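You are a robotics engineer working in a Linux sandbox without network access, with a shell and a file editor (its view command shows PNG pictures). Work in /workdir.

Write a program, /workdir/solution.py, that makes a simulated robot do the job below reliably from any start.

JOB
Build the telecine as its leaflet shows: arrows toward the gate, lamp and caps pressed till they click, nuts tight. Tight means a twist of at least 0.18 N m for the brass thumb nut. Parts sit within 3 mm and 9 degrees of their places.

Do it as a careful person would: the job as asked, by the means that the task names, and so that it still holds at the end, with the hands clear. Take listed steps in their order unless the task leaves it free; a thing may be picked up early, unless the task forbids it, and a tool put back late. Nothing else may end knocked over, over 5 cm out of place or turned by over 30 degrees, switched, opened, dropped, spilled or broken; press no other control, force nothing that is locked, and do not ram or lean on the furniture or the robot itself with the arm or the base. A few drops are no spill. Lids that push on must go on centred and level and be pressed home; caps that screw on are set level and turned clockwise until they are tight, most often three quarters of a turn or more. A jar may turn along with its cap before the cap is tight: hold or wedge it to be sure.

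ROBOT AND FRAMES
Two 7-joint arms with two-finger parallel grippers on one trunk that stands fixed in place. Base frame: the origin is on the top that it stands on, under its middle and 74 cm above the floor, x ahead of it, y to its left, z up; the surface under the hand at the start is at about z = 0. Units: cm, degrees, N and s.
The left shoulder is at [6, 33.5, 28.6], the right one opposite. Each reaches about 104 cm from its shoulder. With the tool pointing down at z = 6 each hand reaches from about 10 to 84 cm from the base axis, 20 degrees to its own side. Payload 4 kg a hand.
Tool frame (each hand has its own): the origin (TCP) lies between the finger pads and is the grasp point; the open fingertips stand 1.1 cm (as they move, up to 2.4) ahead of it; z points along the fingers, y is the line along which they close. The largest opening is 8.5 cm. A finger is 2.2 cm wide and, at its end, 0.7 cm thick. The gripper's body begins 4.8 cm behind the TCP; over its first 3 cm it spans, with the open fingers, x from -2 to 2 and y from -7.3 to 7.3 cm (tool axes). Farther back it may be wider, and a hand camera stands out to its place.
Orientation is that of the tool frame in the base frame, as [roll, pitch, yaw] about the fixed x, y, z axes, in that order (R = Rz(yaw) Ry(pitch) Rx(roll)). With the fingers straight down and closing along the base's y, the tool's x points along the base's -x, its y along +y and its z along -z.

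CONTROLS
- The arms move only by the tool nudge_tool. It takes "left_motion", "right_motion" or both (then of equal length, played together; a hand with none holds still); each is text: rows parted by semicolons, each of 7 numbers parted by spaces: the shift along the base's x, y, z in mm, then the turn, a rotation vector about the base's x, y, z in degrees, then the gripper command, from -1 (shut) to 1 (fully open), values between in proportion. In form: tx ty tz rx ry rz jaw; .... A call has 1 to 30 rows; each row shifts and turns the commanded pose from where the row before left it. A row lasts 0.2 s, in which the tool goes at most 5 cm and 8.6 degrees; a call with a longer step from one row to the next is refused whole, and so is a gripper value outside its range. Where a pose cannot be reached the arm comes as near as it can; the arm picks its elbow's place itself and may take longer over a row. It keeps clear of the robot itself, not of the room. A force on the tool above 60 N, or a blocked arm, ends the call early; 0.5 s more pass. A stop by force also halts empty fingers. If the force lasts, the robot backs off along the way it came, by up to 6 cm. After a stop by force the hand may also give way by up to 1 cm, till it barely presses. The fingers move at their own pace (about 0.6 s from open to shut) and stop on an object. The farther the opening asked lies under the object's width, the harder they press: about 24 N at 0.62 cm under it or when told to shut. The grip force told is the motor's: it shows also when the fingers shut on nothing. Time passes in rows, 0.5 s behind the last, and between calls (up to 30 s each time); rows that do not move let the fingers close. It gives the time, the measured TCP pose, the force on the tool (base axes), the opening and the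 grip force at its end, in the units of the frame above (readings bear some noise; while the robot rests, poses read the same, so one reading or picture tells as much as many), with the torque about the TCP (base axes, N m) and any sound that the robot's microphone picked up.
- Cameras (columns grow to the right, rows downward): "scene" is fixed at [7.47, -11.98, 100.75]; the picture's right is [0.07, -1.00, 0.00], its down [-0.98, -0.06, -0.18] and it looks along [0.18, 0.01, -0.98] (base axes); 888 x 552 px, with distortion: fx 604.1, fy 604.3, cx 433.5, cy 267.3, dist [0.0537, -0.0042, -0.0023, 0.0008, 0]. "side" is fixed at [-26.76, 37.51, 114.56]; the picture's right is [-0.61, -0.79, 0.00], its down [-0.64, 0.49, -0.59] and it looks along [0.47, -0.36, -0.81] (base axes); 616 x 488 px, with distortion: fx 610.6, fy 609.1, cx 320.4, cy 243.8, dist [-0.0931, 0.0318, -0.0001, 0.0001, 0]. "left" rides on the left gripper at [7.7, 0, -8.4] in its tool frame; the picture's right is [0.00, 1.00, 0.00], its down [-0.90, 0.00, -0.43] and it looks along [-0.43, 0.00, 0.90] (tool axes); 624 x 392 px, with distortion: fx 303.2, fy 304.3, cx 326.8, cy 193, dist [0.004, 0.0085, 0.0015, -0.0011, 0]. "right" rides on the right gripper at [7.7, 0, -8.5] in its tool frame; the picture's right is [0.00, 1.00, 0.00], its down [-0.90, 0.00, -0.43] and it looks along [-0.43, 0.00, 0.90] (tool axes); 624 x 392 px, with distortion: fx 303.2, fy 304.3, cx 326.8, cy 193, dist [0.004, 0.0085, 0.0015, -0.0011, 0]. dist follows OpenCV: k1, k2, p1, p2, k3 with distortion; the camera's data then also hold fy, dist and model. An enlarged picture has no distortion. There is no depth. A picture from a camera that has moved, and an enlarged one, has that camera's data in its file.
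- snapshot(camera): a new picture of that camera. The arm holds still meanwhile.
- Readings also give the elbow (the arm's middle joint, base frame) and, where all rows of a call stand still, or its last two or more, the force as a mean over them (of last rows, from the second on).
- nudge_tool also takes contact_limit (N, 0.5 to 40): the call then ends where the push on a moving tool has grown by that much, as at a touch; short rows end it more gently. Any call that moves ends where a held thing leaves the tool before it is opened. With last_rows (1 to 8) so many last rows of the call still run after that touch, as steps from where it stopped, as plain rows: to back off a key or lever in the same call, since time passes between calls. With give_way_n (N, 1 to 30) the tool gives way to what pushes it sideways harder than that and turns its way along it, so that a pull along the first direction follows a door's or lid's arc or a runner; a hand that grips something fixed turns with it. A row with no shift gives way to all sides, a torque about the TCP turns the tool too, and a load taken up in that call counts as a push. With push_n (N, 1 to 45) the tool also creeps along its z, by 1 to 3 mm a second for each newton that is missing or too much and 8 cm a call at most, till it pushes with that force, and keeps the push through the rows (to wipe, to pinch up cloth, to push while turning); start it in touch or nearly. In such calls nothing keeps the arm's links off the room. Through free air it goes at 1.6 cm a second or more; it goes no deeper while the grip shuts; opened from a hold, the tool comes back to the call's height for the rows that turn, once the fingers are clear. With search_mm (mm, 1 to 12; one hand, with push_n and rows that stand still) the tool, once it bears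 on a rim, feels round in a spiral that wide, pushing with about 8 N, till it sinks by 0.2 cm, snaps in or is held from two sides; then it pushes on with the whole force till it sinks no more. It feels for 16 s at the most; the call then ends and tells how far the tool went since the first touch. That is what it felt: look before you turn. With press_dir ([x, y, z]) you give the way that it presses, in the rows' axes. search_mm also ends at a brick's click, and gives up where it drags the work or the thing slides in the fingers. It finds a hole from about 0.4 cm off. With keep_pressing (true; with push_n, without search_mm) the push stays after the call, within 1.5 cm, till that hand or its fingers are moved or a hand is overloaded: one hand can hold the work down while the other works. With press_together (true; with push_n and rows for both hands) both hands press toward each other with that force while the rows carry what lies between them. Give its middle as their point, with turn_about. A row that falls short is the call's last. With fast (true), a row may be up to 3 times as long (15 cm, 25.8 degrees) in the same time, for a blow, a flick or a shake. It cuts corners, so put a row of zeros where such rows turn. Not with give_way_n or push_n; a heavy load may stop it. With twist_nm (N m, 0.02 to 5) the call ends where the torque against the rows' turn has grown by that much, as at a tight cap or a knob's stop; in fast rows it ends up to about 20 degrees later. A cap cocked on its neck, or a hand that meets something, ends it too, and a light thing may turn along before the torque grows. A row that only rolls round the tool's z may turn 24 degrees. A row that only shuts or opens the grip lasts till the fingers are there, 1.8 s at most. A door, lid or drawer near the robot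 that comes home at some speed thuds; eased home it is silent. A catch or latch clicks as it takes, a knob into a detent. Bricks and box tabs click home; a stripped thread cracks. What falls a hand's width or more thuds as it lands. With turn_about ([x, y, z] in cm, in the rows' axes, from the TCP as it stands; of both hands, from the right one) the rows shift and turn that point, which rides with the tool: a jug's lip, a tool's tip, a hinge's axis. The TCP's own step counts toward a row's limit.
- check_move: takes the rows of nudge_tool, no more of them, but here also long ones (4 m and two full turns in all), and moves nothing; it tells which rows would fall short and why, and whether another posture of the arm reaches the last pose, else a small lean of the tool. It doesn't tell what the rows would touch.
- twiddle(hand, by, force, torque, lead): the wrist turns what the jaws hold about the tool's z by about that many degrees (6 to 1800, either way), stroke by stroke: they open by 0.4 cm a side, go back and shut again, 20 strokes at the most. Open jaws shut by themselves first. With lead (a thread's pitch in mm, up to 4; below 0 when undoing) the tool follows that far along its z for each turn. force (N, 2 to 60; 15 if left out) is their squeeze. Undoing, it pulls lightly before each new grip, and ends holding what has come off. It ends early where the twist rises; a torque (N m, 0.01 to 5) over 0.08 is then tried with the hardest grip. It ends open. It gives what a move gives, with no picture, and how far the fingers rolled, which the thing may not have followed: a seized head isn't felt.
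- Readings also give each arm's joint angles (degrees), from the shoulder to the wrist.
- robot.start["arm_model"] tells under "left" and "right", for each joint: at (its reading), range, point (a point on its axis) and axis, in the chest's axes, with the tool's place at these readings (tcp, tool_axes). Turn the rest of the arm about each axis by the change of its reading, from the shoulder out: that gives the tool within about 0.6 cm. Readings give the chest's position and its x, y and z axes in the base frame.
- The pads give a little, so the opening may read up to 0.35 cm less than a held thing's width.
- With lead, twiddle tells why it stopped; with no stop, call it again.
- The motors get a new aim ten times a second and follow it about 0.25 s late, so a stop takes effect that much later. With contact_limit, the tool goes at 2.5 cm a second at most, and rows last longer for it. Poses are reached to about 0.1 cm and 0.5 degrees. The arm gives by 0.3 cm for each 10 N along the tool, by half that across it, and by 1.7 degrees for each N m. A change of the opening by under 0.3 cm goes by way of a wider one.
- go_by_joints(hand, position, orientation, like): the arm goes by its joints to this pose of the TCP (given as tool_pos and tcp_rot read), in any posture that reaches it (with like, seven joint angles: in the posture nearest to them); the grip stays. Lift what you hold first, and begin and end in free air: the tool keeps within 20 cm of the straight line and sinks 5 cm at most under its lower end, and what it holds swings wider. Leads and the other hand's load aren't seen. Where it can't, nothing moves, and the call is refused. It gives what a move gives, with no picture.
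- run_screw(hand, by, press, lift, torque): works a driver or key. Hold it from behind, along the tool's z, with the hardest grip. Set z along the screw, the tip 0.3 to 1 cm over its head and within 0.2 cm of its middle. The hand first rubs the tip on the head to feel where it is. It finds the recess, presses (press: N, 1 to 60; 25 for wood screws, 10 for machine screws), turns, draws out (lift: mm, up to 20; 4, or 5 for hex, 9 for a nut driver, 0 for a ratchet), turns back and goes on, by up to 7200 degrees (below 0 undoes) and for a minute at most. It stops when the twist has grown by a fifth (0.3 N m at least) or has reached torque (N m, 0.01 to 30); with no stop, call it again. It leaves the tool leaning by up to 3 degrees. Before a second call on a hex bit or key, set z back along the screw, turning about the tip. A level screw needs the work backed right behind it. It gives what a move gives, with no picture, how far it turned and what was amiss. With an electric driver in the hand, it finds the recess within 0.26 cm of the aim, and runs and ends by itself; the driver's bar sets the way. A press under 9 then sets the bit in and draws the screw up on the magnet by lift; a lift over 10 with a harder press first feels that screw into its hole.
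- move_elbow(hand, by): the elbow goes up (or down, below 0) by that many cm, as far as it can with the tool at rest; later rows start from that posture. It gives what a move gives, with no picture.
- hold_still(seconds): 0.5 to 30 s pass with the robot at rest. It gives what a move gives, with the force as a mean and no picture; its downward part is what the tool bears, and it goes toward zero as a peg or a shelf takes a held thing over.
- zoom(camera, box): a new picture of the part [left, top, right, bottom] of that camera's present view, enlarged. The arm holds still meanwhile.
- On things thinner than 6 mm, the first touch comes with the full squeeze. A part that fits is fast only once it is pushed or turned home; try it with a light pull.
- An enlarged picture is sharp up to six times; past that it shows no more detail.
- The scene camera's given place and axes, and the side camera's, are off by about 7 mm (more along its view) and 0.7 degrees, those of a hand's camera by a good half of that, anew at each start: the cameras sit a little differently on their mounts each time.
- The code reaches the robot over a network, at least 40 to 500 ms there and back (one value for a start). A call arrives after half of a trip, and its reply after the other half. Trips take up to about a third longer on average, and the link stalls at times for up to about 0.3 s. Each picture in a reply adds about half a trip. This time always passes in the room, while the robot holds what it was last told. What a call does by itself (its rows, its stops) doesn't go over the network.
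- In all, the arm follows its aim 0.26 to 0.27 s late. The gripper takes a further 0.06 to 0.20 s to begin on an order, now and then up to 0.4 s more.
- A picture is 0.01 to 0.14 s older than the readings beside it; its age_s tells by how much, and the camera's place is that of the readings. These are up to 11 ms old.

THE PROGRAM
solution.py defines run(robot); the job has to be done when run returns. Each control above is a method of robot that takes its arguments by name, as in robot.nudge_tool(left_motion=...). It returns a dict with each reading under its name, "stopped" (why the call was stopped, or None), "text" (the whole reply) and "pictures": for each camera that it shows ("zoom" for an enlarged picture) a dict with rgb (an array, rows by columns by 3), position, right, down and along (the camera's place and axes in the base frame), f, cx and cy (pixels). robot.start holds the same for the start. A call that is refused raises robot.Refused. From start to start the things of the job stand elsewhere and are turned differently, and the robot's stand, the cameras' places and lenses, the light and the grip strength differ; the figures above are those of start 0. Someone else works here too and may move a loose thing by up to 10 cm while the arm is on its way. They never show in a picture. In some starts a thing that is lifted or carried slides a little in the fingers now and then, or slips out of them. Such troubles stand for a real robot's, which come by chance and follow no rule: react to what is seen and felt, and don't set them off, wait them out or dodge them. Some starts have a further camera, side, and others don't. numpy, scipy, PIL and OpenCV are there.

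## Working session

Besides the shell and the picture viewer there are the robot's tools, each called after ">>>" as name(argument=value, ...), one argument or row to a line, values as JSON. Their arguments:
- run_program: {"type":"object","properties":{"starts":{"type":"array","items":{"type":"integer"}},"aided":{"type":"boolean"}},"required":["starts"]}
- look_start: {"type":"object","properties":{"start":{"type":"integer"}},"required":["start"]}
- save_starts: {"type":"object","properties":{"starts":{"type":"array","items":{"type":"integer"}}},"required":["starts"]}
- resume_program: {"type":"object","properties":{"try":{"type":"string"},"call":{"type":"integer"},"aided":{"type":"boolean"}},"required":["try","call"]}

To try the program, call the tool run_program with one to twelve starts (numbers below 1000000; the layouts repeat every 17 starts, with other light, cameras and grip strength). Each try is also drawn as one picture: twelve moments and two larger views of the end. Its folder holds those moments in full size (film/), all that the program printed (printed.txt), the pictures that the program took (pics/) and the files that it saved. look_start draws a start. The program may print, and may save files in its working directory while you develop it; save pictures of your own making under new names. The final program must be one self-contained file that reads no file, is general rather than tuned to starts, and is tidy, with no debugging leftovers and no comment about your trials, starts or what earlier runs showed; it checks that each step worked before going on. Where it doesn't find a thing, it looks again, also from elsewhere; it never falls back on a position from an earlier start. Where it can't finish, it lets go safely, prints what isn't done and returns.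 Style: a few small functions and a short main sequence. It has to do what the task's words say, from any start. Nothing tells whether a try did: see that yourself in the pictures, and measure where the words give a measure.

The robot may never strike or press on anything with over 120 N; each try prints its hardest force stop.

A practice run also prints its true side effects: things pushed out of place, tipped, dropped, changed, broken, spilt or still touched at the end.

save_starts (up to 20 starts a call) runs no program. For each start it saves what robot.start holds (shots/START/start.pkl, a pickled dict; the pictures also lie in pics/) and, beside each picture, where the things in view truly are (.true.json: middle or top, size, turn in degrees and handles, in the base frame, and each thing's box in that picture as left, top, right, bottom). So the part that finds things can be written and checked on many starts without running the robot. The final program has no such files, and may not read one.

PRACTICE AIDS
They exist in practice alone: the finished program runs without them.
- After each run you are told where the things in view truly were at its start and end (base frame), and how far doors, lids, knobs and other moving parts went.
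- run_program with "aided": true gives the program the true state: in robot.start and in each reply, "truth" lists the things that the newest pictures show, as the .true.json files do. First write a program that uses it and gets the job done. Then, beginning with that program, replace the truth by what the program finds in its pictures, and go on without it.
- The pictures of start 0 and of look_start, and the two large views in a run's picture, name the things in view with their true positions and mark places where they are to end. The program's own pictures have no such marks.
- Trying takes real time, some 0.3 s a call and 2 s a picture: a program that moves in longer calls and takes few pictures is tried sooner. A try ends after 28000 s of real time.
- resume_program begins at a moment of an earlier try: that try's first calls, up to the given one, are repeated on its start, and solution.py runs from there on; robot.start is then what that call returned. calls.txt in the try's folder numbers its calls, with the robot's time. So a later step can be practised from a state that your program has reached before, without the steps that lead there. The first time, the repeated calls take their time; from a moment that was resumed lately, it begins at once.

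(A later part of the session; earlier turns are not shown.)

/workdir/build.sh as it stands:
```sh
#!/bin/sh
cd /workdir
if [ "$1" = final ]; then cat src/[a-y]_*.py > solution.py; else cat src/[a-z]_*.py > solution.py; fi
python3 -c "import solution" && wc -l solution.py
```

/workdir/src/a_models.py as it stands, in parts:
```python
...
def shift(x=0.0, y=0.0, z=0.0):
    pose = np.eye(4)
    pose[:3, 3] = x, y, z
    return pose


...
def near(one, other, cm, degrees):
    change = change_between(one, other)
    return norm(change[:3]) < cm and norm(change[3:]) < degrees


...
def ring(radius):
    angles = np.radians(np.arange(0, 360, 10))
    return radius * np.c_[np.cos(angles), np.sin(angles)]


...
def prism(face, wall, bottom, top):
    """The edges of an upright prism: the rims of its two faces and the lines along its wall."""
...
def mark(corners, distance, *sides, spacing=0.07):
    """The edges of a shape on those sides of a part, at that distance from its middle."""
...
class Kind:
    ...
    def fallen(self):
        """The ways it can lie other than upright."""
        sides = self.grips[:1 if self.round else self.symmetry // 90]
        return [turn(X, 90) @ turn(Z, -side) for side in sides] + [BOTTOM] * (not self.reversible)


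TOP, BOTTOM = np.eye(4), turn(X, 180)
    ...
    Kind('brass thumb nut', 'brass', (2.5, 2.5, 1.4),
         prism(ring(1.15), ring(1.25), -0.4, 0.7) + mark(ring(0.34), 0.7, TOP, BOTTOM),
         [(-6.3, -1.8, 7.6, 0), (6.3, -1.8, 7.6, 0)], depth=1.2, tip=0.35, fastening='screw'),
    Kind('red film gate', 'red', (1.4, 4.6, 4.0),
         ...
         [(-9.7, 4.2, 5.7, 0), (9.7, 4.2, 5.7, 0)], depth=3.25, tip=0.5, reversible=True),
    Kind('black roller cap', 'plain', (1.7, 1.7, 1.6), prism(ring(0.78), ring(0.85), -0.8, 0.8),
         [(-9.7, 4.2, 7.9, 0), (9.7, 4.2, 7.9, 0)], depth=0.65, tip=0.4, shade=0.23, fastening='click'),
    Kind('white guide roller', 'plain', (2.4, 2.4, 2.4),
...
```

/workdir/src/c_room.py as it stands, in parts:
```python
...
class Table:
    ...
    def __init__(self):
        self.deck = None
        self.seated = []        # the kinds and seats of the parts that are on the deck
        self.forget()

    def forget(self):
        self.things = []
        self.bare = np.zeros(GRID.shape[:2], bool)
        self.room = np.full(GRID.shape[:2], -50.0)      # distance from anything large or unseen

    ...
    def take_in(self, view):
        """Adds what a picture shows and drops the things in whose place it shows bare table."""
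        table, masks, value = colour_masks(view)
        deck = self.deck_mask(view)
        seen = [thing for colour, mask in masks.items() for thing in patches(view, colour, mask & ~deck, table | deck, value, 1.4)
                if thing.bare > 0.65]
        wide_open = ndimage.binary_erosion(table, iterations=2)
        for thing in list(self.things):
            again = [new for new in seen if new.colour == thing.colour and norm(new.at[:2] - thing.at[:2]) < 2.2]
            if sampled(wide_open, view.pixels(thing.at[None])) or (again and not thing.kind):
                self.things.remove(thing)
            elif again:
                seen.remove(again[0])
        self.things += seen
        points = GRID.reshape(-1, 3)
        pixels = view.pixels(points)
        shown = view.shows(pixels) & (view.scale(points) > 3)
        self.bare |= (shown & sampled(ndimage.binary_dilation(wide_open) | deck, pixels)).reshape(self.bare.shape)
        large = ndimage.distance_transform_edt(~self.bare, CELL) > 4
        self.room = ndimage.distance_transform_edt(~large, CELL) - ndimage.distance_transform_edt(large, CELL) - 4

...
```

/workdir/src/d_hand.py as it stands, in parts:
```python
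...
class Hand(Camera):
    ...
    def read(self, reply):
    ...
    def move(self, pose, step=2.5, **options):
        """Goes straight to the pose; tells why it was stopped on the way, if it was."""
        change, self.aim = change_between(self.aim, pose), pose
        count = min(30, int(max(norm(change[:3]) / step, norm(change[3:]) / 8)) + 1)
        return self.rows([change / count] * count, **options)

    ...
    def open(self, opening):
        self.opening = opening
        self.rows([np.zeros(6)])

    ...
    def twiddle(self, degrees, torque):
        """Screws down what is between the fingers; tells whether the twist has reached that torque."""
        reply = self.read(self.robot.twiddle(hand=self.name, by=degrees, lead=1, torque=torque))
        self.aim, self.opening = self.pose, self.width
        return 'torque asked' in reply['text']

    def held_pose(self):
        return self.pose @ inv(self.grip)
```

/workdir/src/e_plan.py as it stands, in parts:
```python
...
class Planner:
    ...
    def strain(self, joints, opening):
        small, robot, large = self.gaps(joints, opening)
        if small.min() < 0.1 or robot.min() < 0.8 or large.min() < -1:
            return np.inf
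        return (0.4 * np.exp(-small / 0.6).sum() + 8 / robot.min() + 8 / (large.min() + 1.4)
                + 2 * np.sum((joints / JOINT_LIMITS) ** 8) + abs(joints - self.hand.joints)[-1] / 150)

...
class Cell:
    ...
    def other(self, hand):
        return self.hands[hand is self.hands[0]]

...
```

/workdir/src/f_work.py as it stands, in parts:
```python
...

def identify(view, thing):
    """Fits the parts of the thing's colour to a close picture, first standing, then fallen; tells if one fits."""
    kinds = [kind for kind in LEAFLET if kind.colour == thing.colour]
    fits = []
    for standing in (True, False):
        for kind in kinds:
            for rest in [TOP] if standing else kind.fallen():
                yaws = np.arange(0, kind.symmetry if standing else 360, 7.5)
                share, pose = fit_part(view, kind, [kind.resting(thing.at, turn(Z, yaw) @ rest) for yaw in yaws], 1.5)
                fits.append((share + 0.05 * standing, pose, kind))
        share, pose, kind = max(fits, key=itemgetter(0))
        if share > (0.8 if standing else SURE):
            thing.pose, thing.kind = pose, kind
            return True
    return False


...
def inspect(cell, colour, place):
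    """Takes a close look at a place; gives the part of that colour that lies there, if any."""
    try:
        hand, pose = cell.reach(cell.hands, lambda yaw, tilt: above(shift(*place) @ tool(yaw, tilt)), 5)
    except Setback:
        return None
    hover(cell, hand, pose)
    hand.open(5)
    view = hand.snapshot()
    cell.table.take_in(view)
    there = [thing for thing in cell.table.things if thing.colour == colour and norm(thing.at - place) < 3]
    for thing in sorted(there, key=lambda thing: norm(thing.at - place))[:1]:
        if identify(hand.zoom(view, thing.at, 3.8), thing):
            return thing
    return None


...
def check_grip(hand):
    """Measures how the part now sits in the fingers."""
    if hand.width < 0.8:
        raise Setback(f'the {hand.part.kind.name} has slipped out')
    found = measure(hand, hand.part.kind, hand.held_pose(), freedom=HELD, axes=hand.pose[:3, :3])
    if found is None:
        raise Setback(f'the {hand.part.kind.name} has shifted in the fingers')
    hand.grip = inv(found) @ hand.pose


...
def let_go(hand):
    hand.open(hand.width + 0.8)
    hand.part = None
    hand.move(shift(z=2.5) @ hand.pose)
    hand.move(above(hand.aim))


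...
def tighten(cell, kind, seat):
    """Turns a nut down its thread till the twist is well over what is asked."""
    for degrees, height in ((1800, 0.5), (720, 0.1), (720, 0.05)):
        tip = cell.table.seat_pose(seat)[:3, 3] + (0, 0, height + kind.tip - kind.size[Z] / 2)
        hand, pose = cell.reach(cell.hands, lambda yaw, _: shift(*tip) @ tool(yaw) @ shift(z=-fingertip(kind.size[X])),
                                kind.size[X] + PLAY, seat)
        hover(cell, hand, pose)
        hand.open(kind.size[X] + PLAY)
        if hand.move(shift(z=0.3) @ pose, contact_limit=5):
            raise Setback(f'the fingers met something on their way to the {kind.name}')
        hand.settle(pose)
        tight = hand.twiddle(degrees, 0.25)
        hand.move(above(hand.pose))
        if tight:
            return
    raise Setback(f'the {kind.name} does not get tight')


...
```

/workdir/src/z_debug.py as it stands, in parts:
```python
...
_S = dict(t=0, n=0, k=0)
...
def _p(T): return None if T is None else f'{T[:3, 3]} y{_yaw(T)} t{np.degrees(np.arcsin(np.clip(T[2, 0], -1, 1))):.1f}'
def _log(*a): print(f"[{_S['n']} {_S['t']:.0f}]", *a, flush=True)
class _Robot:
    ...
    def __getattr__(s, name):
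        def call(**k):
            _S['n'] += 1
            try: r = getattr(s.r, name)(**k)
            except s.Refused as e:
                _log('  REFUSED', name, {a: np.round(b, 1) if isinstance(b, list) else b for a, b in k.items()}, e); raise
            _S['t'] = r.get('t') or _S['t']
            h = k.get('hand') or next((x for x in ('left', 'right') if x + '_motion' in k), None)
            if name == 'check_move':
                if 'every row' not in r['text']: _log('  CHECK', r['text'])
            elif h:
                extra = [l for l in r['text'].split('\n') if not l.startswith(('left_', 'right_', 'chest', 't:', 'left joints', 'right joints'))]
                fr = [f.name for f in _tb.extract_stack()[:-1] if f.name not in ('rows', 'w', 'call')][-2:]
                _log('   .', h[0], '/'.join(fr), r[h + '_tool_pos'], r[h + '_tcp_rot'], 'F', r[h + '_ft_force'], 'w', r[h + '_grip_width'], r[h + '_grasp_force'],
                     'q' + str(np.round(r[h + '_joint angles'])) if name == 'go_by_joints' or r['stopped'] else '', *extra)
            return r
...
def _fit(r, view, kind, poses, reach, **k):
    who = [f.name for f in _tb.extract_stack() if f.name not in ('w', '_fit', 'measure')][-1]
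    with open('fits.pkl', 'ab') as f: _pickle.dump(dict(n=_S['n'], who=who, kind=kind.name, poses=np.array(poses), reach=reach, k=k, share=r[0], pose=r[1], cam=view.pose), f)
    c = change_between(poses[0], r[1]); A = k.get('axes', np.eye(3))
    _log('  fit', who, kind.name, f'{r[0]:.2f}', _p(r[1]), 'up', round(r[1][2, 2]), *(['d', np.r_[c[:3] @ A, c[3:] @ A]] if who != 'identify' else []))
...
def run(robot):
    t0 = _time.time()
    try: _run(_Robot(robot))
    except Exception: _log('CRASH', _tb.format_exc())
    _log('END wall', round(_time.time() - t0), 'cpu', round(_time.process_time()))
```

View /workdir/shots/3/pics/000_scene.png

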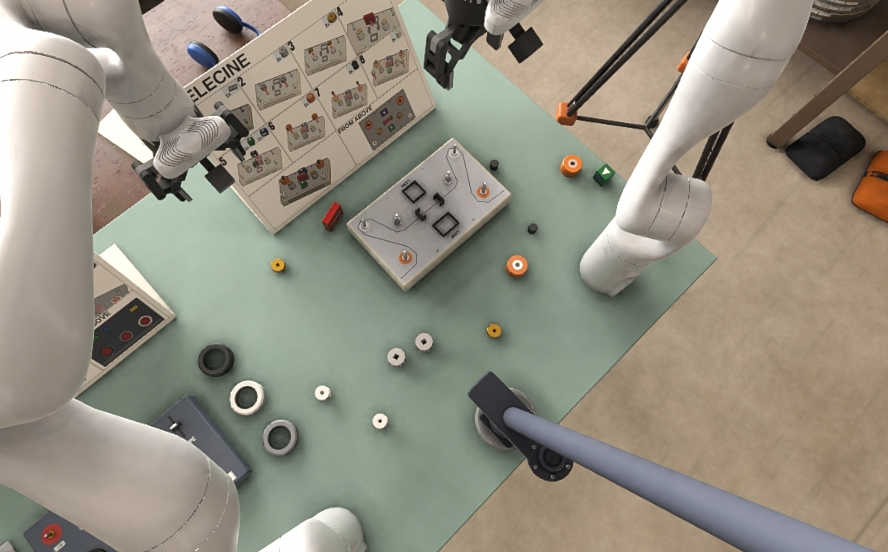

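```bash
cd /workdir && git init -q 2>/dev/null; cp -r src src_012; python3 - <<'E'
import re
def sub(f,a,b):
    s=open(f).read(); assert s.count(a)==1,(f,a,s.count(a)); open(f,'w').write(s.replace(a,b))
sub('src/e_plan.py','robot.min() < 0.8','robot.min() < 0.4')
sub('src/a_models.py',"prism(ring(0.78), ring(0.85), -0.8, 0.8),\n         [(-9.7, 4.2, 7.9, 0), (9.7, 4.2, 7.9, 0)], depth=0.65","prism(ring(0.8), ring(0.85), -0.8, 0.8),\n         [(-9.7, 4.2, 7.8, 0), (9.7, 4.2, 7.8, 0)], depth=0.75")
sub('src/a_models.py',"mark(ring(0.34), 0.7, TOP, BOTTOM),\n         [(-6.3, -1.8, 7.6","mark(ring(0.34), 0.7, TOP, BOTTOM) + mark(ring(0.77), 0.7, BOTTOM),\n         [(-6.3, -1.8, 7.6")
sub('src/c_room.py',"""        wide_open = ndimage""","""        seen = [thing for thing in seen if thing.colour != 'plain' or not any(
            norm(thing.at - other.at) < other.length / 2 for other in seen if other.colour != 'plain')]
        wide_open = ndimage""")
sub('src/c_room.py',"        self.forget()\n\n    def forget","        self.dropped = set()    # the kinds of which a part may have fallen over\n        self.forget()\n\n    def forget")
sub('src/f_work.py','def identify(view, thing):','def identify(view, thing, dropped):')
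sub('src/f_work.py','[TOP] if standing else kind.fallen():','[TOP] if standing else kind.fallen() * (kind in dropped):')
sub('src/f_work.py','3.8), thing):','3.8), thing, cell.table.dropped):')
sub('src/f_work.py',"""        hand.part = None
    hand.move(shift(z=min""","""        cell.table.dropped.add(hand.part.kind)
        hand.part = None
    hand.move(shift(z=min""")
sub('src/f_work.py',"    hand.grip = inv(found) @ hand.pose\n","    if not near(found, hand.held_pose(), 0.2, 6):\n        hand.grip = inv(found) @ hand.pose\n")
sub('src/f_work.py',"""    for degrees, height in ((1800, 0.5), (720, 0.1), (720, 0.05)):""","""    for height, torque in ((0.5, 0.25), (0.25, 0.25), (0.1, 0.25), (0.05, 0.25), (0.05, 0.21)):""")
sub('src/f_work.py',"hand.twiddle(degrees, 0.25)","hand.twiddle(1440, torque)")
sub('src/z_debug.py',"""def _log(*a): print(f"[{_S['n']} {_S['t']:.0f}]", *a, flush=True)""","""_print = print
def _log(*a):
    with open('log.txt', 'a') as f: _print(f"[{_S['n']} {_S['t']:.0f}]", *a, file=f)
def print(*a): _print(f"[{_S['n']}]", *a); _log('PRINT', *a)""")
sub('src/z_debug.py',"""            _S['t'] = r.get('t') or _S['t']
""","""            _S['t'] = r.get('t') or _S['t']
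            if name in ('snapshot', 'zoom'): _S['truth'] = r.get('truth')
""")
sub('src/z_debug.py',"cam=view.pose), f)","cam=view.pose, truth=_S.get('truth')), f)")
sub('src/z_debug.py',"    except Exception: _log('CRASH'","    except Exception: print('CRASH'")
sub('src/z_debug.py',"    _log('END wall'","    print('END t', _S['t'], 'wall'")
E
rm -rf .git; ./build.sh && python3 dev/t_plan.py 3 | cut -c1-300
```

```text
1270 solution.py
3 10s stee:R(10) stee:R(6) bras:R-10(12) bras:R(8)+ red:R(8) gree:L-40(34)++>[36.  5.]L(7) blue:R-50(inf)>[36.  5.]R(5) oran:R-10(13) oran:L(9) blac:R(9) blac:L(12) whit:R(10) whit:R(6)
```

>>> run_program(
  starts=[1,2,3,4,5,7,8,9,10,12,14,15],
  aided=true,
)

```text
start 1: the program ran to its end; ended at 1108 s after 587 calls; force stops 0; side effects: none; picture: runs/013_start1/film.png
truly, at the start (base frame, cm): telecine base middle [30.5, -9.0, 4.1], turned -4.0 degrees; white guide roller middle [2.2, 13.3, 1.2], turned 91.0 degrees; orange cleaning roller middle [38.8, -30.5, 1.2], turned 118.0 degrees; steel sprocket middle [41.4, 24.0, 1.2], turned -121.0 degrees; white guide roller middle [51.7, 28.0, 1.2], turned -140.0 degrees; orange cleaning roller middle [28.1, 10.8, 1.2], turned -50.0 degrees; steel sprocket middle [23.7, 3.7, 1.2], turned 162.0 degrees; red film gate middle [41.4, 17.0, 2.0], turned -68.0 degrees; green lens block middle [42.8, -23.7, 1.6], turned 167.0 degrees; black roller cap middle [22.0, -37.2, 0.8], turned -83.0 degrees; brass thumb nut middle [17.8, 4.5, 0.7], turned 137.0 degrees; black roller cap middle [2.6, -12.7, 0.8], turned -147.0 degrees; brass thumb nut middle [37.4, 4.7, 0.7], turned -132.0 degrees; blue lamp block middle [30.4, -23.2, 1.6], turned 138.0 degrees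; telecine leaflet middle [62.4, 2.0, 13.3], turned -96.0 degrees; black trackball ring middle [42.0, 39.5, 0.9], turned 90.0 degrees
truly, at the end (base frame, cm): telecine base middle [30.5, -9.0, 4.1], turned -4.0 degrees; white guide roller middle [18.9, -13.6, 5.7], turned 50.0 degrees; orange cleaning roller middle [40.5, -5.4, 5.7], turned -170.0 degrees; steel sprocket middle [36.7, -11.2, 5.7], turned 177.0 degrees; white guide roller middle [41.3, -15.1, 5.7], turned 180.0 degrees; orange cleaning roller middle [21.0, -4.2, 5.7], turned -45.0 degrees; steel sprocket middle [24.1, -10.3, 5.7], turned 176.0 degrees; red film gate middle [30.5, -9.0, 6.2], turned 176.0 degrees; green lens block middle [30.2, -13.4, 5.8], turned -4.0 degrees; black roller cap middle [40.4, -5.4, 7.8], turned -50.0 degrees; brass thumb nut middle [36.6, -11.2, 7.6], turned 121.0 degrees; black roller cap middle [21.1, -4.1, 7.8], turned -113.0 degrees; brass thumb nut middle [24.1, -10.3, 7.6], turned 170.0 degrees; blue lamp block middle [30.8, -4.6, 5.8], turned -4.0 degrees; tripod pan bar middle [23.1, -71.1, 37.6], turned to 0.0 degrees (shut -30.0, open 30.0); white trackball ring middle [33.0, 39.5, 0.9], turned 90.0 degrees
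truly, parts that move: tripod pan bar turns from -30 (shut) to 30 (open) degrees: 0 at the start, 0 to 0 on the way, 0 at the end
[477] NOT SEATED?
[587] The telecine is built.
[587] END t 1108.0 wall 1994 cpu 38

start 2: the program ran to its end; ended at 1075 s after 533 calls; force stops 0; side effects: none; picture: runs/013_start2/film.png
truly, at the start (base frame, cm): telecine base middle [31.0, -17.5, 4.1], turned -90.0 degrees; white guide roller middle [34.2, 22.0, 1.2], turned -76.0 degrees; orange cleaning roller middle [18.7, -39.3, 1.2], turned 176.0 degrees; steel sprocket middle [37.6, 0.3, 1.2], turned 116.0 degrees; white guide roller middle [31.7, 6.4, 1.2], turned -77.0 degrees; orange cleaning roller middle [37.4, -41.3, 1.2], turned -170.0 degrees; steel sprocket middle [15.4, 0.8, 1.2], turned -122.0 degrees; red film gate middle [29.3, 15.4, 2.0], turned -41.0 degrees; green lens block middle [42.8, -39.7, 1.6], turned -107.0 degrees; black roller cap middle [16.5, -24.3, 0.8], turned -38.0 degrees; brass thumb nut middle [13.3, -8.8, 0.7], turned -110.0 degrees; black roller cap middle [17.4, -15.4, 0.8], turned 11.0 degrees; brass thumb nut middle [39.4, 11.8, 0.7], turned -66.0 degrees; blue lamp block middle [18.2, -30.4, 1.6], turned -87.0 degrees; telecine leaflet middle [61.0, -17.3, 13.3], turned -81.0 degrees; black trackball ring middle [42.0, 29.5, 0.9], turned 90.0 degrees
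truly, at the end (base frame, cm): telecine base middle [31.0, -17.5, 4.1], turned -90.0 degrees; white guide roller middle [25.5, -28.7, 5.7], turned -123.0 degrees; orange cleaning roller middle [35.1, -27.3, 5.7], turned -139.0 degrees; steel sprocket middle [29.2, -11.2, 5.7], turned 90.0 degrees; white guide roller middle [25.7, -6.3, 5.7], turned -79.0 degrees; orange cleaning roller middle [35.2, -7.9, 5.7], turned -112.0 degrees; steel sprocket middle [29.2, -23.8, 5.7], turned 180.0 degrees; red film gate middle [31.0, -17.6, 6.2], turned -90.0 degrees; green lens block middle [26.6, -17.6, 5.8], turned -90.0 degrees; black roller cap middle [35.2, -7.9, 7.9], turned -15.0 degrees; brass thumb nut middle [29.2, -11.2, 7.6], turned -153.0 degrees; black roller cap middle [35.1, -27.3, 7.8], turned 16.0 degrees; brass thumb nut middle [29.2, -23.8, 7.6], turned -94.0 degrees; blue lamp block middle [35.4, -17.6, 5.8], turned -90.0 degrees; tripod pan bar middle [23.1, -81.1, 37.6], turned to 0.0 degrees (shut -30.0, open 30.0); grading console case middle [31.5, 51.0, 2.3], turned -90.0 degrees
truly, parts that move: tripod pan bar turns from -30 (shut) to 30 (open) degrees: 0 at the start, 0 to 0 on the way, 0 at the end
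[466] NOT SEATED?
[533] The telecine is built.
[533] END t 1074.9 wall 2042 cpu 37

start 3: the program ran to its end; ended at 609 s after 425 calls; force stops 0; side effects: none; picture: runs/013_start3/film.png
truly, at the start (base frame, cm): telecine base middle [36.1, -16.6, 4.1], turned 89.0 degrees; white guide roller middle [24.6, 19.6, 1.2], turned -130.0 degrees; orange cleaning roller middle [24.5, -43.8, 1.2], turned 43.0 degrees; steel sprocket middle [20.4, 6.4, 1.2], turned 15.0 degrees; white guide roller middle [14.3, 15.6, 1.2], turned -48.0 degrees; orange cleaning roller middle [17.5, -21.1, 1.2], turned -5.0 degrees; steel sprocket middle [19.0, 1.0, 1.2], turned -100.0 degrees; red film gate middle [48.2, -2.8, 2.0], turned 108.0 degrees; green lens block middle [18.8, -46.7, 1.6], turned -5.0 degrees; black roller cap middle [35.2, -33.2, 0.8], turned 8.0 degrees; brass thumb nut middle [11.9, -9.6, 0.7], turned 52.0 degrees; black roller cap middle [20.7, -29.0, 0.8], turned 45.0 degrees; brass thumb nut middle [48.2, 10.7, 0.7], turned -137.0 degrees; blue lamp block middle [5.9, -43.5, 1.6], turned -174.0 degrees; telecine leaflet middle [62.8, -13.6, 13.3], turned -91.0 degrees; black trackball ring middle [42.0, 29.5, 0.9], turned 90.0 degrees
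truly, at the end (base frame, cm): telecine base middle [36.1, -16.6, 4.1], turned 89.0 degrees; white guide roller middle [24.6, 19.6, 1.2], turned -130.0 degrees; orange cleaning roller middle [24.5, -43.8, 1.2], turned 43.0 degrees; steel sprocket middle [37.1, -3.9, 5.7], turned -163.0 degrees; white guide roller middle [14.3, 15.6, 1.2], turned -48.0 degrees; orange cleaning roller middle [17.5, -21.1, 1.2], turned -5.0 degrees; steel sprocket middle [37.8, -22.9, 5.7], turned 179.0 degrees; red film gate middle [48.2, -2.8, 2.0], turned 108.0 degrees; green lens block middle [18.8, -46.7, 1.6], turned -5.0 degrees; black roller cap middle [35.2, -33.2, 0.8], turned 8.0 degrees; brass thumb nut middle [11.9, -9.6, 0.7], turned 52.0 degrees; black roller cap middle [20.7, -29.0, 0.8], turned 45.0 degrees; brass thumb nut middle [48.2, 10.7, 0.7], turned -137.0 degrees; blue lamp block middle [5.9, -43.5, 1.6], turned -174.0 degrees; white trackball ring middle [33.0, 29.5, 0.9], turned 90.0 degrees; black trackball ring middle [42.0, 29.5, 0.9], turned 90.0 degrees
truly, parts that move: tripod pan bar turns from -30 (shut) to 30 (open) degrees: 0 at the start, 0 to 0 on the way, 0 at the end; tripod pan base turns from -90 (shut) to 90 (open) degrees: 0 at the start, 0 to 0 on the way, 0 at the end
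[32] Trying again: the right hand cannot set the steel sprocket down as it holds it.
[51] Trying again: the steel sprocket has slipped out.
[142] Trying again: the steel sprocket is not where it was.
[187] Trying again: no steel sprocket is to be seen.
[228] Trying again: the steel sprocket is not where it was.
[269] Trying again: the steel sprocket is not where it was.
[310] Trying again: the steel sprocket is not where it was.
[345] Trying again: the steel sprocket is not where it was.
[387] Trying again: the steel sprocket is not where it was.
[423] Trying again: the steel sprocket is not where it was.
[425] Stopped: the steel sprocket could not be fitted. Not done: steel sprocket, brass thumb nut, brass thumb nut, red film gate, green lens block, blue lamp block, orange cleaning roller, orange cleaning roller, black roller cap, black roller cap, white guide roller, white guide roller.
[425] END t 609.2 wall 1027 cpu 59

start 4: the program ran to its end; ended at 1330 s after 648 calls; force stops 0; side effects: none; picture: runs/013_start4/film.png
truly, at the start (base frame, cm): telecine base middle [31.7, -21.8, 4.1], turned -86.0 degrees; white guide roller middle [15.0, -29.5, 1.2], turned 28.0 degrees; steel sprocket middle [45.3, -41.3, 1.2], turned -4.0 degrees; white guide roller middle [42.7, -2.3, 1.2], turned 10.0 degrees; orange cleaning roller middle [47.9, -54.2, 1.2], turned 82.0 degrees; steel sprocket middle [10.2, -0.8, 1.2], turned 90.0 degrees; red film gate middle [17.6, 3.2, 2.0], turned 127.0 degrees; green lens block middle [17.4, -37.8, 1.6], turned 117.0 degrees; black roller cap middle [48.1, -23.3, 0.8], turned -80.0 degrees; brass thumb nut middle [31.2, 2.2, 0.7], turned -35.0 degrees; black roller cap middle [12.2, -23.5,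 0.8], turned -137.0 degrees; brass thumb nut middle [50.9, 6.0, 0.7], turned -167.0 degrees; blue lamp block middle [22.0, -49.1, 1.6], turned -6.0 degrees; telecine leaflet middle [63.1, -23.4, 13.3], turned -89.0 degrees; black trackball ring middle [42.0, 19.5, 0.9], turned 90.0 degrees; white trackball ring middle [33.0, 19.5, 0.9], turned 90.0 degrees
truly, at the end (base frame, cm): telecine base middle [31.7, -21.8, 4.1], turned -86.0 degrees; white guide roller middle [25.5, -11.0, 5.7], turned 51.0 degrees; orange cleaning roller middle [36.6, -31.1, 5.7], turned 112.0 degrees; steel sprocket middle [30.4, -28.2, 5.7], turned 4.0 degrees; white guide roller middle [27.2, -33.4, 5.7], turned -15.0 degrees; orange cleaning roller middle [35.2, -11.8, 5.7], turned 140.0 degrees; steel sprocket middle [29.4, -15.6, 5.7], turned 94.0 degrees; red film gate middle [31.7, -21.8, 6.2], turned 94.0 degrees; green lens block middle [27.4, -22.2, 5.8], turned -86.0 degrees; black roller cap middle [35.2, -11.8, 7.8], turned -79.0 degrees; brass thumb nut middle [29.4, -15.6, 7.6], turned -74.0 degrees; black roller cap middle [36.6, -31.2, 7.9], turned -116.0 degrees; brass thumb nut middle [30.4, -28.2, 7.6], turned 140.0 degrees; blue lamp block middle [36.1, -21.5, 5.8], turned -86.0 degrees; grading console case middle [31.5, 41.0, 2.3], turned -90.0 degrees
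[269] NOT SEATED?
[507] NOT SEATED?
[648] The telecine is built.
[648] END t 1329.6 wall 2443 cpu 41

start 5: the program ran to its end; ended at 1273 s after 631 calls; force stops 0; side effects: none; picture: runs/013_start5/film.png
truly, at the start (base frame, cm): telecine base middle [37.3, -38.8, 4.1], turned 178.0 degrees; white guide roller middle [14.4, -27.8, 1.2], turned 25.0 degrees; orange cleaning roller middle [8.5, -42.6, 1.2], turned -168.0 degrees; steel sprocket middle [22.8, -20.0, 1.2], turned -157.0 degrees; white guide roller middle [28.7, -24.8, 1.2], turned 42.0 degrees; orange cleaning roller middle [9.3, -56.0, 1.2], turned 142.0 degrees; steel sprocket middle [12.4, -21.4, 1.2], turned -83.0 degrees; red film gate middle [40.9, 0.1, 2.0], turned -41.0 degrees; green lens block middle [29.5, -59.9, 1.6], turned -79.0 degrees; black roller cap middle [24.3, -65.3, 0.8], turned 160.0 degrees; brass thumb nut middle [42.7, -24.2, 0.7], turned 10.0 degrees; black roller cap middle [14.0, -41.9, 0.8], turned 68.0 degrees; brass thumb nut middle [48.7, -24.5, 0.7], turned -36.0 degrees; blue lamp block middle [47.2, -54.4, 1.6], turned 110.0 degrees; tripod pan bar middle [23.1, -101.2, 37.6], turned to 0.0 degrees (shut -30.0, open 30.0); black trackball ring middle [42.0, 9.5, 0.9], turned 90.0 degrees
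truly, at the end (base frame, cm): telecine base middle [37.2, -38.8, 4.1], turned 178.0 degrees; white guide roller middle [26.2, -33.1, 5.7], turned -36.0 degrees; orange cleaning roller middle [46.8, -43.3, 5.7], turned -155.0 degrees; steel sprocket middle [31.0, -36.9, 5.7], turned 179.0 degrees; white guide roller middle [48.6, -33.8, 5.7], turned 92.0 degrees; orange cleaning roller middle [27.4, -42.7, 5.7], turned -167.0 degrees; steel sprocket middle [43.6, -37.3, 5.7], turned -92.0 degrees; red film gate middle [37.2, -38.9, 6.2], turned -2.0 degrees; green lens block middle [37.4, -34.5, 5.8], turned 178.0 degrees; black roller cap middle [46.8, -43.3, 7.8], turned -160.0 degrees; brass thumb nut middle [43.6, -37.2, 7.6], turned -11.0 degrees; black roller cap middle [27.4, -42.7, 7.8], turned 42.0 degrees; brass thumb nut middle [31.0, -36.8, 7.6], turned -72.0 degrees; blue lamp block middle [37.1, -43.2, 5.8], turned 178.0 degrees; trackball middle [38.5, 52.0, 2.5], turned -90.0 degrees
truly, parts that move: tripod pan bar turns from -30 (shut) to 30 (open) degrees: 0 at the start, 0 to 0 on the way, 0 at the end
[631] The telecine is built.
[631] END t 1272.5 wall 2377 cpu 60

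start 7: the program ran to its end; ended at 1179 s after 608 calls; force stops 0; side effects: none; picture: runs/013_start7/film.png
truly, at the start (base frame, cm): telecine base middle [24.4, -15.3, 4.1], turned -13.0 degrees; white guide roller middle [19.2, 3.5, 1.2], turned -131.0 degrees; orange cleaning roller middle [19.3, -31.0, 1.2], turned 105.0 degrees; steel sprocket middle [7.9, 13.5, 1.2], turned 4.0 degrees; white guide roller middle [16.4, 8.7, 1.2], turned 117.0 degrees; orange cleaning roller middle [45.9, -23.0, 1.2], turned 30.0 degrees; steel sprocket middle [21.8, 21.4, 1.2], turned 114.0 degrees; red film gate middle [33.9, 2.2, 2.0], turned 160.0 degrees; green lens block middle [29.5, -29.7, 1.6], turned -37.0 degrees; black roller cap middle [24.6, 5.4, 0.8], turned -81.0 degrees; brass thumb nut middle [43.5, 16.0, 0.7], turned 9.0 degrees; black roller cap middle [47.4, -6.7, 0.8], turned -74.0 degrees; brass thumb nut middle [33.1, 12.2, 0.7], turned 120.0 degrees; blue lamp block middle [40.3, -34.9, 1.6], turned -79.0 degrees; telecine leaflet middle [61.1, -11.5, 13.3], turned -89.0 degrees; black trackball ring middle [42.0, 39.5, 0.9], turned 90.0 degrees
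truly, at the end (base frame, cm): telecine base middle [24.4, -15.3, 4.1], turned -13.0 degrees; white guide roller middle [34.2, -23.1, 5.7], turned 178.0 degrees; orange cleaning roller middle [34.8, -13.4, 5.7], turned 129.0 degrees; steel sprocket middle [17.9, -15.7, 5.7], turned 78.0 degrees; white guide roller middle [12.3, -18.1, 5.7], turned 96.0 degrees; orange cleaning roller middle [15.9, -9.1, 5.7], turned 40.0 degrees; steel sprocket middle [30.2, -18.5, 5.7], turned 78.0 degrees; red film gate middle [24.4, -15.4, 6.2], turned 167.0 degrees; green lens block middle [23.4, -19.6, 5.8], turned -13.0 degrees; black roller cap middle [15.9, -9.1, 7.8], turned -109.0 degrees; brass thumb nut middle [30.2, -18.5, 7.6], turned -51.0 degrees; black roller cap middle [34.8, -13.4, 7.8], turned -80.0 degrees; brass thumb nut middle [17.9, -15.7, 7.6], turned 54.0 degrees; blue lamp block middle [25.4, -11.1, 5.8], turned -12.0 degrees; tripod pan bar middle [23.1, -71.1, 37.6], turned to 0.0 degrees (shut -30.0, open 30.0); tripod pan base middle [25.0, -75.0, 32.0], turned to 0.0 degrees (shut -90.0, open 90.0)
truly, parts that move: tripod pan bar turns from -30 (shut) to 30 (open) degrees: 0 at the start, 0 to 0 on the way, 0 at the end; tripod pan base turns from -90 (shut) to 90 (open) degrees: 0 at the start, 0 to 0 on the way, 0 at the end
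[608] The telecine is built.
[608] END t 1178.8 wall 2108 cpu 40

start 8: the program ran to its end; ended at 1151 s after 523 calls; force stops 0; side effects: none; picture: runs/013_start8/film.png
truly, at the start (base frame, cm): telecine base middle [15.9, -3.8, 4.1], turned -90.0 degrees; white guide roller middle [34.5, 11.4, 1.2], turned 136.0 degrees; orange cleaning roller middle [27.9, -20.0, 1.2], turned 78.0 degrees; steel sprocket middle [28.9, 32.1, 1.2], turned -52.0 degrees; white guide roller middle [35.7, 1.2, 1.2], turned -119.0 degrees; orange cleaning roller middle [25.0, -34.1, 1.2], turned -86.0 degrees; steel sprocket middle [17.7, 19.7, 1.2], turned 164.0 degrees; red film gate middle [33.7, 21.0, 2.0], turned -166.0 degrees; green lens block middle [45.4, -28.2, 1.6], turned -116.0 degrees; black roller cap middle [34.7, -4.9, 0.8], turned -122.0 degrees; brass thumb nut middle [29.0, -8.7, 0.7], turned -174.0 degrees; black roller cap middle [43.0, -0.1, 0.8], turned -135.0 degrees; brass thumb nut middle [49.0, 17.8, 0.7], turned 130.0 degrees; blue lamp block middle [38.0, -13.3, 1.6], turned -109.0 degrees; black trackball ring middle [42.0, 39.5, 0.9], turned 90.0 degrees; white trackball ring middle [33.0, 39.5, 0.9], turned 90.0 degrees
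truly, at the end (base frame, cm): telecine base middle [15.9, -3.8, 4.1], turned -90.0 degrees; white guide roller middle [10.5, -15.0, 5.7], turned 84.0 degrees; orange cleaning roller middle [20.1, 5.9, 5.7], turned 108.0 degrees; steel sprocket middle [14.1, -10.1, 5.7], turned -91.0 degrees; white guide roller middle [10.5, 7.4, 5.7], turned -112.0 degrees; orange cleaning roller middle [20.1, -13.5, 5.7], turned -116.0 degrees; steel sprocket middle [14.1, 2.5, 5.7], turned -180.0 degrees; red film gate middle [15.9, -3.7, 6.2], turned 90.0 degrees; green lens block middle [11.5, -3.8, 5.8], turned -90.0 degrees; black roller cap middle [20.1, 5.9, 7.8], turned -136.0 degrees; brass thumb nut middle [14.1, 2.5, 7.6], turned -179.0 degrees; black roller cap middle [20.1, -13.5, 7.9], turned -175.0 degrees; brass thumb nut middle [14.1, -10.1, 7.6], turned 49.0 degrees; blue lamp block middle [20.3, -3.8, 5.8], turned -90.0 degrees; tripod pan bar middle [23.1, -71.2, 37.6], turned to 0.0 degrees (shut -30.0, open 30.0); white trackball ring middle [33.0, 39.5, 0.9], turned 90.0 degrees
truly, parts that move: tripod pan bar turns from -30 (shut) to 30 (open) degrees: 0 at the start, 0 to 0 on the way, 0 at the end
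[239] NOT SEATED?
[523] The telecine is built.
[523] END t 1151.4 wall 2055 cpu 37

start 9: the program ran to its end; ended at 867 s after 425 calls; force stops 0; side effects: none; picture: runs/013_start9/film.png
truly, at the start (base frame, cm): telecine base middle [18.8, -0.6, 4.1], turned -83.0 degrees; white guide roller middle [46.2, 15.0, 1.2], turned 104.0 degrees; orange cleaning roller middle [13.9, -23.5, 1.2], turned -170.0 degrees; steel sprocket middle [37.8, 4.7, 1.2], turned 155.0 degrees; white guide roller middle [44.2, 5.8, 1.2], turned 97.0 degrees; orange cleaning roller middle [32.8, -9.4, 1.2], turned -5.0 degrees; steel sprocket middle [22.1, 18.2, 1.2], turned -156.0 degrees; red film gate middle [32.6, 15.1, 2.0], turned -28.0 degrees; green lens block middle [39.4, -10.4, 1.6], turned -16.0 degrees; black roller cap middle [36.4, -20.3, 0.8], turned -166.0 degrees; brass thumb nut middle [39.1, 17.2, 0.7], turned -75.0 degrees; black roller cap middle [30.9, -33.4, 0.8], turned -141.0 degrees; brass thumb nut middle [31.9, 9.9, 0.7], turned -75.0 degrees; blue lamp block middle [32.7, -2.8, 1.6], turned 28.0 degrees; telecine leaflet middle [61.1, -1.9, 13.3], turned -92.0 degrees; black trackball ring middle [42.0, 39.5, 0.9], turned 90.0 degrees
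truly, at the end (base frame, cm): telecine base middle [18.8, -0.6, 4.1], turned -83.0 degrees; white guide roller middle [46.2, 15.0, 1.2], turned 104.0 degrees; orange cleaning roller middle [13.9, -23.5, 1.2], turned -170.0 degrees; steel sprocket middle [16.2, 5.4, 5.7], turned -174.0 degrees; white guide roller middle [44.2, 5.8, 1.2], turned 97.0 degrees; orange cleaning roller middle [32.8, -9.4, 1.2], turned -5.0 degrees; steel sprocket middle [17.7, -7.1, 5.7], turned -173.0 degrees; red film gate middle [18.8, -0.6, 6.2], turned -83.0 degrees; green lens block middle [14.3, -1.1, 5.8], turned -83.0 degrees; black roller cap middle [36.4, -20.3, 0.8], turned -166.0 degrees; brass thumb nut middle [17.8, -7.1, 7.6], turned -158.0 degrees; black roller cap middle [30.9, -33.4, 0.8], turned -141.0 degrees; brass thumb nut middle [16.2, 5.4, 7.6], turned -140.0 degrees; blue lamp block middle [32.5, -4.4, 1.7], turned 63.0 degrees; tripod pan bar middle [23.1, -71.1, 37.6], turned to 0.0 degrees (shut -30.0, open 30.0); telecine leaflet middle [61.1, -1.9, 13.3], turned -92.0 degrees
truly, parts that move: tripod pan bar turns from -30 (shut) to 30 (open) degrees: 0 at the start, 0 to 0 on the way, 0 at the end
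[46] Trying again: the steel sprocket has slipped out.
[62] Trying again: the right hand cannot set the steel sprocket down as it holds it.
[311] NOT SEATED?
[367] Trying again: the left arm did not arrive.
[375] Trying again: no hand can take the blue lamp block.
[383] Trying again: no hand can take the blue lamp block.
[391] Trying again: no hand can take the blue lamp block.
[399] Trying again: no hand can take the blue lamp block.
[407] Trying again: no hand can take the blue lamp block.
[415] Trying again: no hand can take the blue lamp block.
[423] Trying again: no hand can take the blue lamp block.
[425] Stopped: the blue lamp block could not be fitted. Not done: blue lamp block, orange cleaning roller, orange cleaning roller, black roller cap, black roller cap, white guide roller, white guide roller.
[425] END t 867.4 wall 1745 cpu 47

start 10: the program ran to its end; ended at 1325 s after 571 calls; force stops 0; side effects: none; picture: runs/013_start10/film.png
truly, at the start (base frame, cm): telecine base middle [29.8, -13.0, 4.1], turned 92.0 degrees; white guide roller middle [46.4, -12.2, 1.2], turned -5.0 degrees; orange cleaning roller middle [44.1, -25.4, 1.2], turned 160.0 degrees; steel sprocket middle [9.1, -2.3, 1.2], turned 6.0 degrees; white guide roller middle [19.1, 10.4, 1.2], turned 97.0 degrees; orange cleaning roller middle [35.4, -45.1, 1.2], turned -140.0 degrees; steel sprocket middle [39.7, 6.0, 1.2], turned 111.0 degrees; red film gate middle [48.3, 6.1, 2.0], turned 2.0 degrees; green lens block middle [46.3, -30.7, 1.6], turned -179.0 degrees; black roller cap middle [38.3, -32.8, 0.8], turned -57.0 degrees; brass thumb nut middle [25.2, 8.1, 0.7], turned 167.0 degrees; brass thumb nut middle [9.5, -13.1, 0.7], turned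 19.0 degrees; blue lamp block middle [33.3, -38.2, 1.6], turned -7.0 degrees; telecine leaflet middle [64.1, -11.9, 13.3], turned -87.0 degrees; tripod pan bar middle [23.1, -81.2, 37.6], turned to 0.0 degrees (shut -30.0, open 30.0); tripod pan base middle [25.0, -85.0, 32.0], turned to 0.0 degrees (shut -90.0, open 90.0)
truly, at the end (base frame, cm): telecine base middle [29.8, -13.0, 4.1], turned 92.0 degrees; white guide roller middle [35.5, -24.0, 5.7], turned -10.0 degrees; orange cleaning roller middle [25.2, -3.4, 5.7], turned -149.0 degrees; steel sprocket middle [31.3, -6.7, 5.7], turned 2.0 degrees; white guide roller middle [34.8, -1.7, 5.7], turned 68.0 degrees; orange cleaning roller middle [25.9, -22.8, 5.7], turned -178.0 degrees; steel sprocket middle [31.8, -19.2, 5.7], turned 93.0 degrees; red film gate middle [29.8, -13.0, 6.2], turned -88.0 degrees; green lens block middle [34.2, -12.9, 5.8], turned 92.0 degrees; black roller cap middle [25.9, -22.8, 7.8], turned -23.0 degrees; brass thumb nut middle [31.4, -6.7, 7.6], turned 132.0 degrees; black roller cap middle [25.2, -3.5, 7.8], turned 131.0 degrees; brass thumb nut middle [31.8, -19.2, 7.6], turned 21.0 degrees; blue lamp block middle [25.4, -13.2, 5.8], turned 92.0 degrees; tripod pan bar middle [23.1, -81.2, 37.6], turned to 0.0 degrees (shut -30.0, open 30.0); tripod pan base middle [25.0, -85.0, 32.0], turned to 0.0 degrees (shut -90.0, open 90.0)
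truly, parts that move: tripod pan bar turns from -30 (shut) to 30 (open) degrees: 0 at the start, 0 to 0 on the way, 0 at the end; tripod pan base turns from -90 (shut) to 90 (open) degrees: 0 at the start, 0 to 0 on the way, 0 at the end
[258] NOT SEATED?
[571] The telecine is built.
[571] END t 1324.8 wall 2265 cpu 45

start 12: the program ran to its end; ended at 1052 s after 569 calls; force stops 0; side effects: none; picture: runs/013_start12/film.png
truly, at the start (base frame, cm): telecine base middle [19.2, -55.5, 4.1], turned -21.0 degrees; white guide roller middle [38.2, -36.3, 1.2], turned 88.0 degrees; orange cleaning roller middle [21.8, -86.2, 1.2], turned -138.0 degrees; steel sprocket middle [29.8, -29.3, 1.2], turned -33.0 degrees; white guide roller middle [21.3, -33.5, 1.2], turned 11.0 degrees; orange cleaning roller middle [43.0, -82.7, 1.2], turned -12.0 degrees; steel sprocket middle [41.3, -43.5, 1.2], turned -118.0 degrees; red film gate middle [31.4, -38.6, 2.0], turned 105.0 degrees; green lens block middle [42.1, -54.1, 1.6], turned -176.0 degrees; black roller cap middle [36.9, -82.8, 0.8], turned -113.0 degrees; brass thumb nut middle [27.2, -34.6, 0.7], turned 9.0 degrees; black roller cap middle [44.8, -72.7, 0.8], turned -139.0 degrees; brass thumb nut middle [38.8, -28.0, 0.7], turned 121.0 degrees; blue lamp block middle [29.2, -89.8, 1.6], turned 109.0 degrees; grading console leaflet middle [62.9, 1.0, 13.3], turned -90.0 degrees; black trackball ring middle [42.0, -20.5, 0.9], turned 90.0 degrees
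truly, at the end (base frame, cm): telecine base middle [19.2, -55.5, 4.1], turned -21.0 degrees; white guide roller middle [27.8, -64.5, 5.7], turned 39.0 degrees; orange cleaning roller middle [11.6, -48.1, 5.7], turned -31.0 degrees; steel sprocket middle [24.5, -59.4, 5.7], turned -111.0 degrees; white guide roller middle [6.8, -56.7, 5.7], turned -67.0 degrees; orange cleaning roller middle [29.8, -55.0, 5.7], turned 5.0 degrees; steel sprocket middle [12.7, -55.0, 5.7], turned -21.0 degrees; red film gate middle [19.2, -55.5, 6.2], turned 159.0 degrees; green lens block middle [17.7, -59.7, 5.8], turned -20.0 degrees; black roller cap middle [29.8, -55.0, 7.8], turned -103.0 degrees; brass thumb nut middle [12.7, -55.0, 7.6], turned -71.0 degrees; black roller cap middle [11.6, -48.2, 7.8], turned -85.0 degrees; brass thumb nut middle [24.5, -59.4, 7.6], turned 44.0 degrees; blue lamp block middle [20.8, -51.4, 5.8], turned -20.0 degrees
[101] Trying again: the fingers missed the steel sprocket.
[569] The telecine is built.
[569] END t 1052.0 wall 1977 cpu 40

start 14: the program ran to its end; ended at 1138 s after 580 calls; force stops 0; side effects: none; picture: runs/013_start14/film.png
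truly, at the start (base frame, cm): telecine base middle [25.5, -6.4, 4.1], turned -92.0 degrees; white guide roller middle [10.5, -11.4, 1.2], turned 154.0 degrees; orange cleaning roller middle [37.1, -38.5, 1.2], turned 120.0 degrees; steel sprocket middle [41.1, 5.0, 1.2], turned 157.0 degrees; white guide roller middle [42.9, -3.9, 1.2], turned 93.0 degrees; orange cleaning roller middle [17.0, -34.4, 1.2], turned 173.0 degrees; steel sprocket middle [10.5, 19.0, 1.2], turned -3.0 degrees; red film gate middle [16.8, 15.3, 2.0], turned 36.0 degrees; green lens block middle [39.4, -13.9, 1.6], turned 171.0 degrees; black roller cap middle [29.1, -28.3, 0.8], turned -40.0 degrees; brass thumb nut middle [38.8, 11.7, 0.7], turned 17.0 degrees; black roller cap middle [5.2, -22.4, 0.8], turned 58.0 degrees; brass thumb nut middle [29.3, 26.2, 0.7], turned -124.0 degrees; blue lamp block middle [24.7, -32.9, 1.6], turned -19.0 degrees; telecine leaflet middle [58.7, -9.3, 13.3], turned -90.0 degrees; black trackball ring middle [37.0, 34.5, 0.9], turned 90.0 degrees
truly, at the end (base frame, cm): telecine base middle [25.5, -6.4, 4.1], turned -92.0 degrees; white guide roller middle [20.5, 5.0, 5.7], turned -179.0 degrees; orange cleaning roller middle [30.0, 3.2, 5.7], turned -176.0 degrees; steel sprocket middle [23.9, -0.1, 5.7], turned 88.0 degrees; white guide roller middle [19.9, -17.5, 5.7], turned 69.0 degrees; orange cleaning roller middle [29.5, -16.3, 5.7], turned -165.0 degrees; steel sprocket middle [23.6, -12.7, 5.7], turned -3.0 degrees; red film gate middle [25.6, -6.4, 6.2], turned 88.0 degrees; green lens block middle [21.2, -6.3, 5.8], turned -92.0 degrees; black roller cap middle [29.5, -16.2, 7.8], turned -3.0 degrees; brass thumb nut middle [23.9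, -0.1, 7.6], turned 6.0 degrees; black roller cap middle [30.0, 3.2, 7.8], turned 64.0 degrees; brass thumb nut middle [23.6, -12.7, 7.6], turned 174.0 degrees; blue lamp block middle [29.9, -6.5, 5.8], turned -91.0 degrees; tripod pan bar middle [18.1, -76.1, 37.6], turned to 0.0 degrees (shut -30.0, open 30.0); tripod pan base middle [20.0, -80.0, 32.0], turned to 0.0 degrees (shut -90.0, open 90.0)
truly, parts that move: tripod pan bar turns from -30 (shut) to 30 (open) degrees: 0 at the start, 0 to 0 on the way, 0 at the end; tripod pan base turns from -90 (shut) to 90 (open) degrees: 0 at the start, 0 to 0 on the way, 0 at the end
[277] NOT SEATED?
[580] The telecine is built.
[580] END t 1138.1 wall 2239 cpu 37

start 15: the program ran to its end; ended at 1213 s after 620 calls; force stops 0; side effects: none; picture: runs/013_start15/film.png
truly, at the start (base frame, cm): telecine base middle [29.1, -6.1, 4.1], turned 87.0 degrees; white guide roller middle [30.8, 14.3, 1.2], turned -67.0 degrees; orange cleaning roller middle [16.0, -22.1, 1.2], turned 166.0 degrees; steel sprocket middle [44.5, 9.1, 1.2], turned 120.0 degrees; white guide roller middle [45.0, -1.2, 1.2], turned 17.0 degrees; orange cleaning roller middle [13.5, -14.8, 1.2], turned 111.0 degrees; steel sprocket middle [49.8, 23.2, 1.2], turned -7.0 degrees; red film gate middle [12.2, 7.2, 2.0], turned -136.0 degrees; green lens block middle [19.4, -30.2, 1.6], turned 158.0 degrees; black roller cap middle [41.2, -43.5, 0.8], turned 107.0 degrees; brass thumb nut middle [36.1, 14.2, 0.7], turned 50.0 degrees; black roller cap middle [43.0, -15.6, 0.8], turned -86.0 degrees; brass thumb nut middle [7.1, -6.4, 0.7], turned -166.0 degrees; blue lamp block middle [33.7, -36.9, 1.6],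 turned -156.0 degrees; telecine leaflet middle [61.0, -7.9, 13.3], turned -96.0 degrees; black trackball ring middle [42.0, 29.5, 0.9], turned 90.0 degrees
truly, at the end (base frame, cm): telecine base middle [29.1, -6.1, 4.1], turned 87.0 degrees; white guide roller middle [35.1, 4.8, 5.7], turned -84.0 degrees; orange cleaning roller middle [24.4, -15.6, 5.7], turned 176.0 degrees; steel sprocket middle [30.5, -12.4, 5.7], turned 176.0 degrees; white guide roller middle [33.9, -17.5, 5.7], turned 4.0 degrees; orange cleaning roller middle [25.4, 3.8, 5.7], turned 122.0 degrees; steel sprocket middle [31.2, 0.1, 5.7], turned -93.0 degrees; red film gate middle [29.1, -6.1, 6.2], turned -93.0 degrees; green lens block middle [33.4, -6.3, 5.8], turned 87.0 degrees; black roller cap middle [25.4, 3.8, 7.8], turned 167.0 degrees; brass thumb nut middle [31.2, 0.1, 7.6], turned -20.0 degrees; black roller cap middle [24.4, -15.6, 7.8], turned -59.0 degrees; brass thumb nut middle [30.5, -12.5, 7.6], turned -170.0 degrees; blue lamp block middle [24.7, -5.9, 5.8], turned 87.0 degrees; grading console case middle [31.5, 51.0, 2.3], turned -90.0 degrees
truly, parts that move: tripod pan bar turns from -30 (shut) to 30 (open) degrees: 0 at the start, 0 to 0 on the way, 0 at the end
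[192] Trying again: the fingers missed the brass thumb nut.
[294] NOT SEATED?
[620] The telecine is built.
[620] END t 1212.5 wall 2108 cpu 37
```

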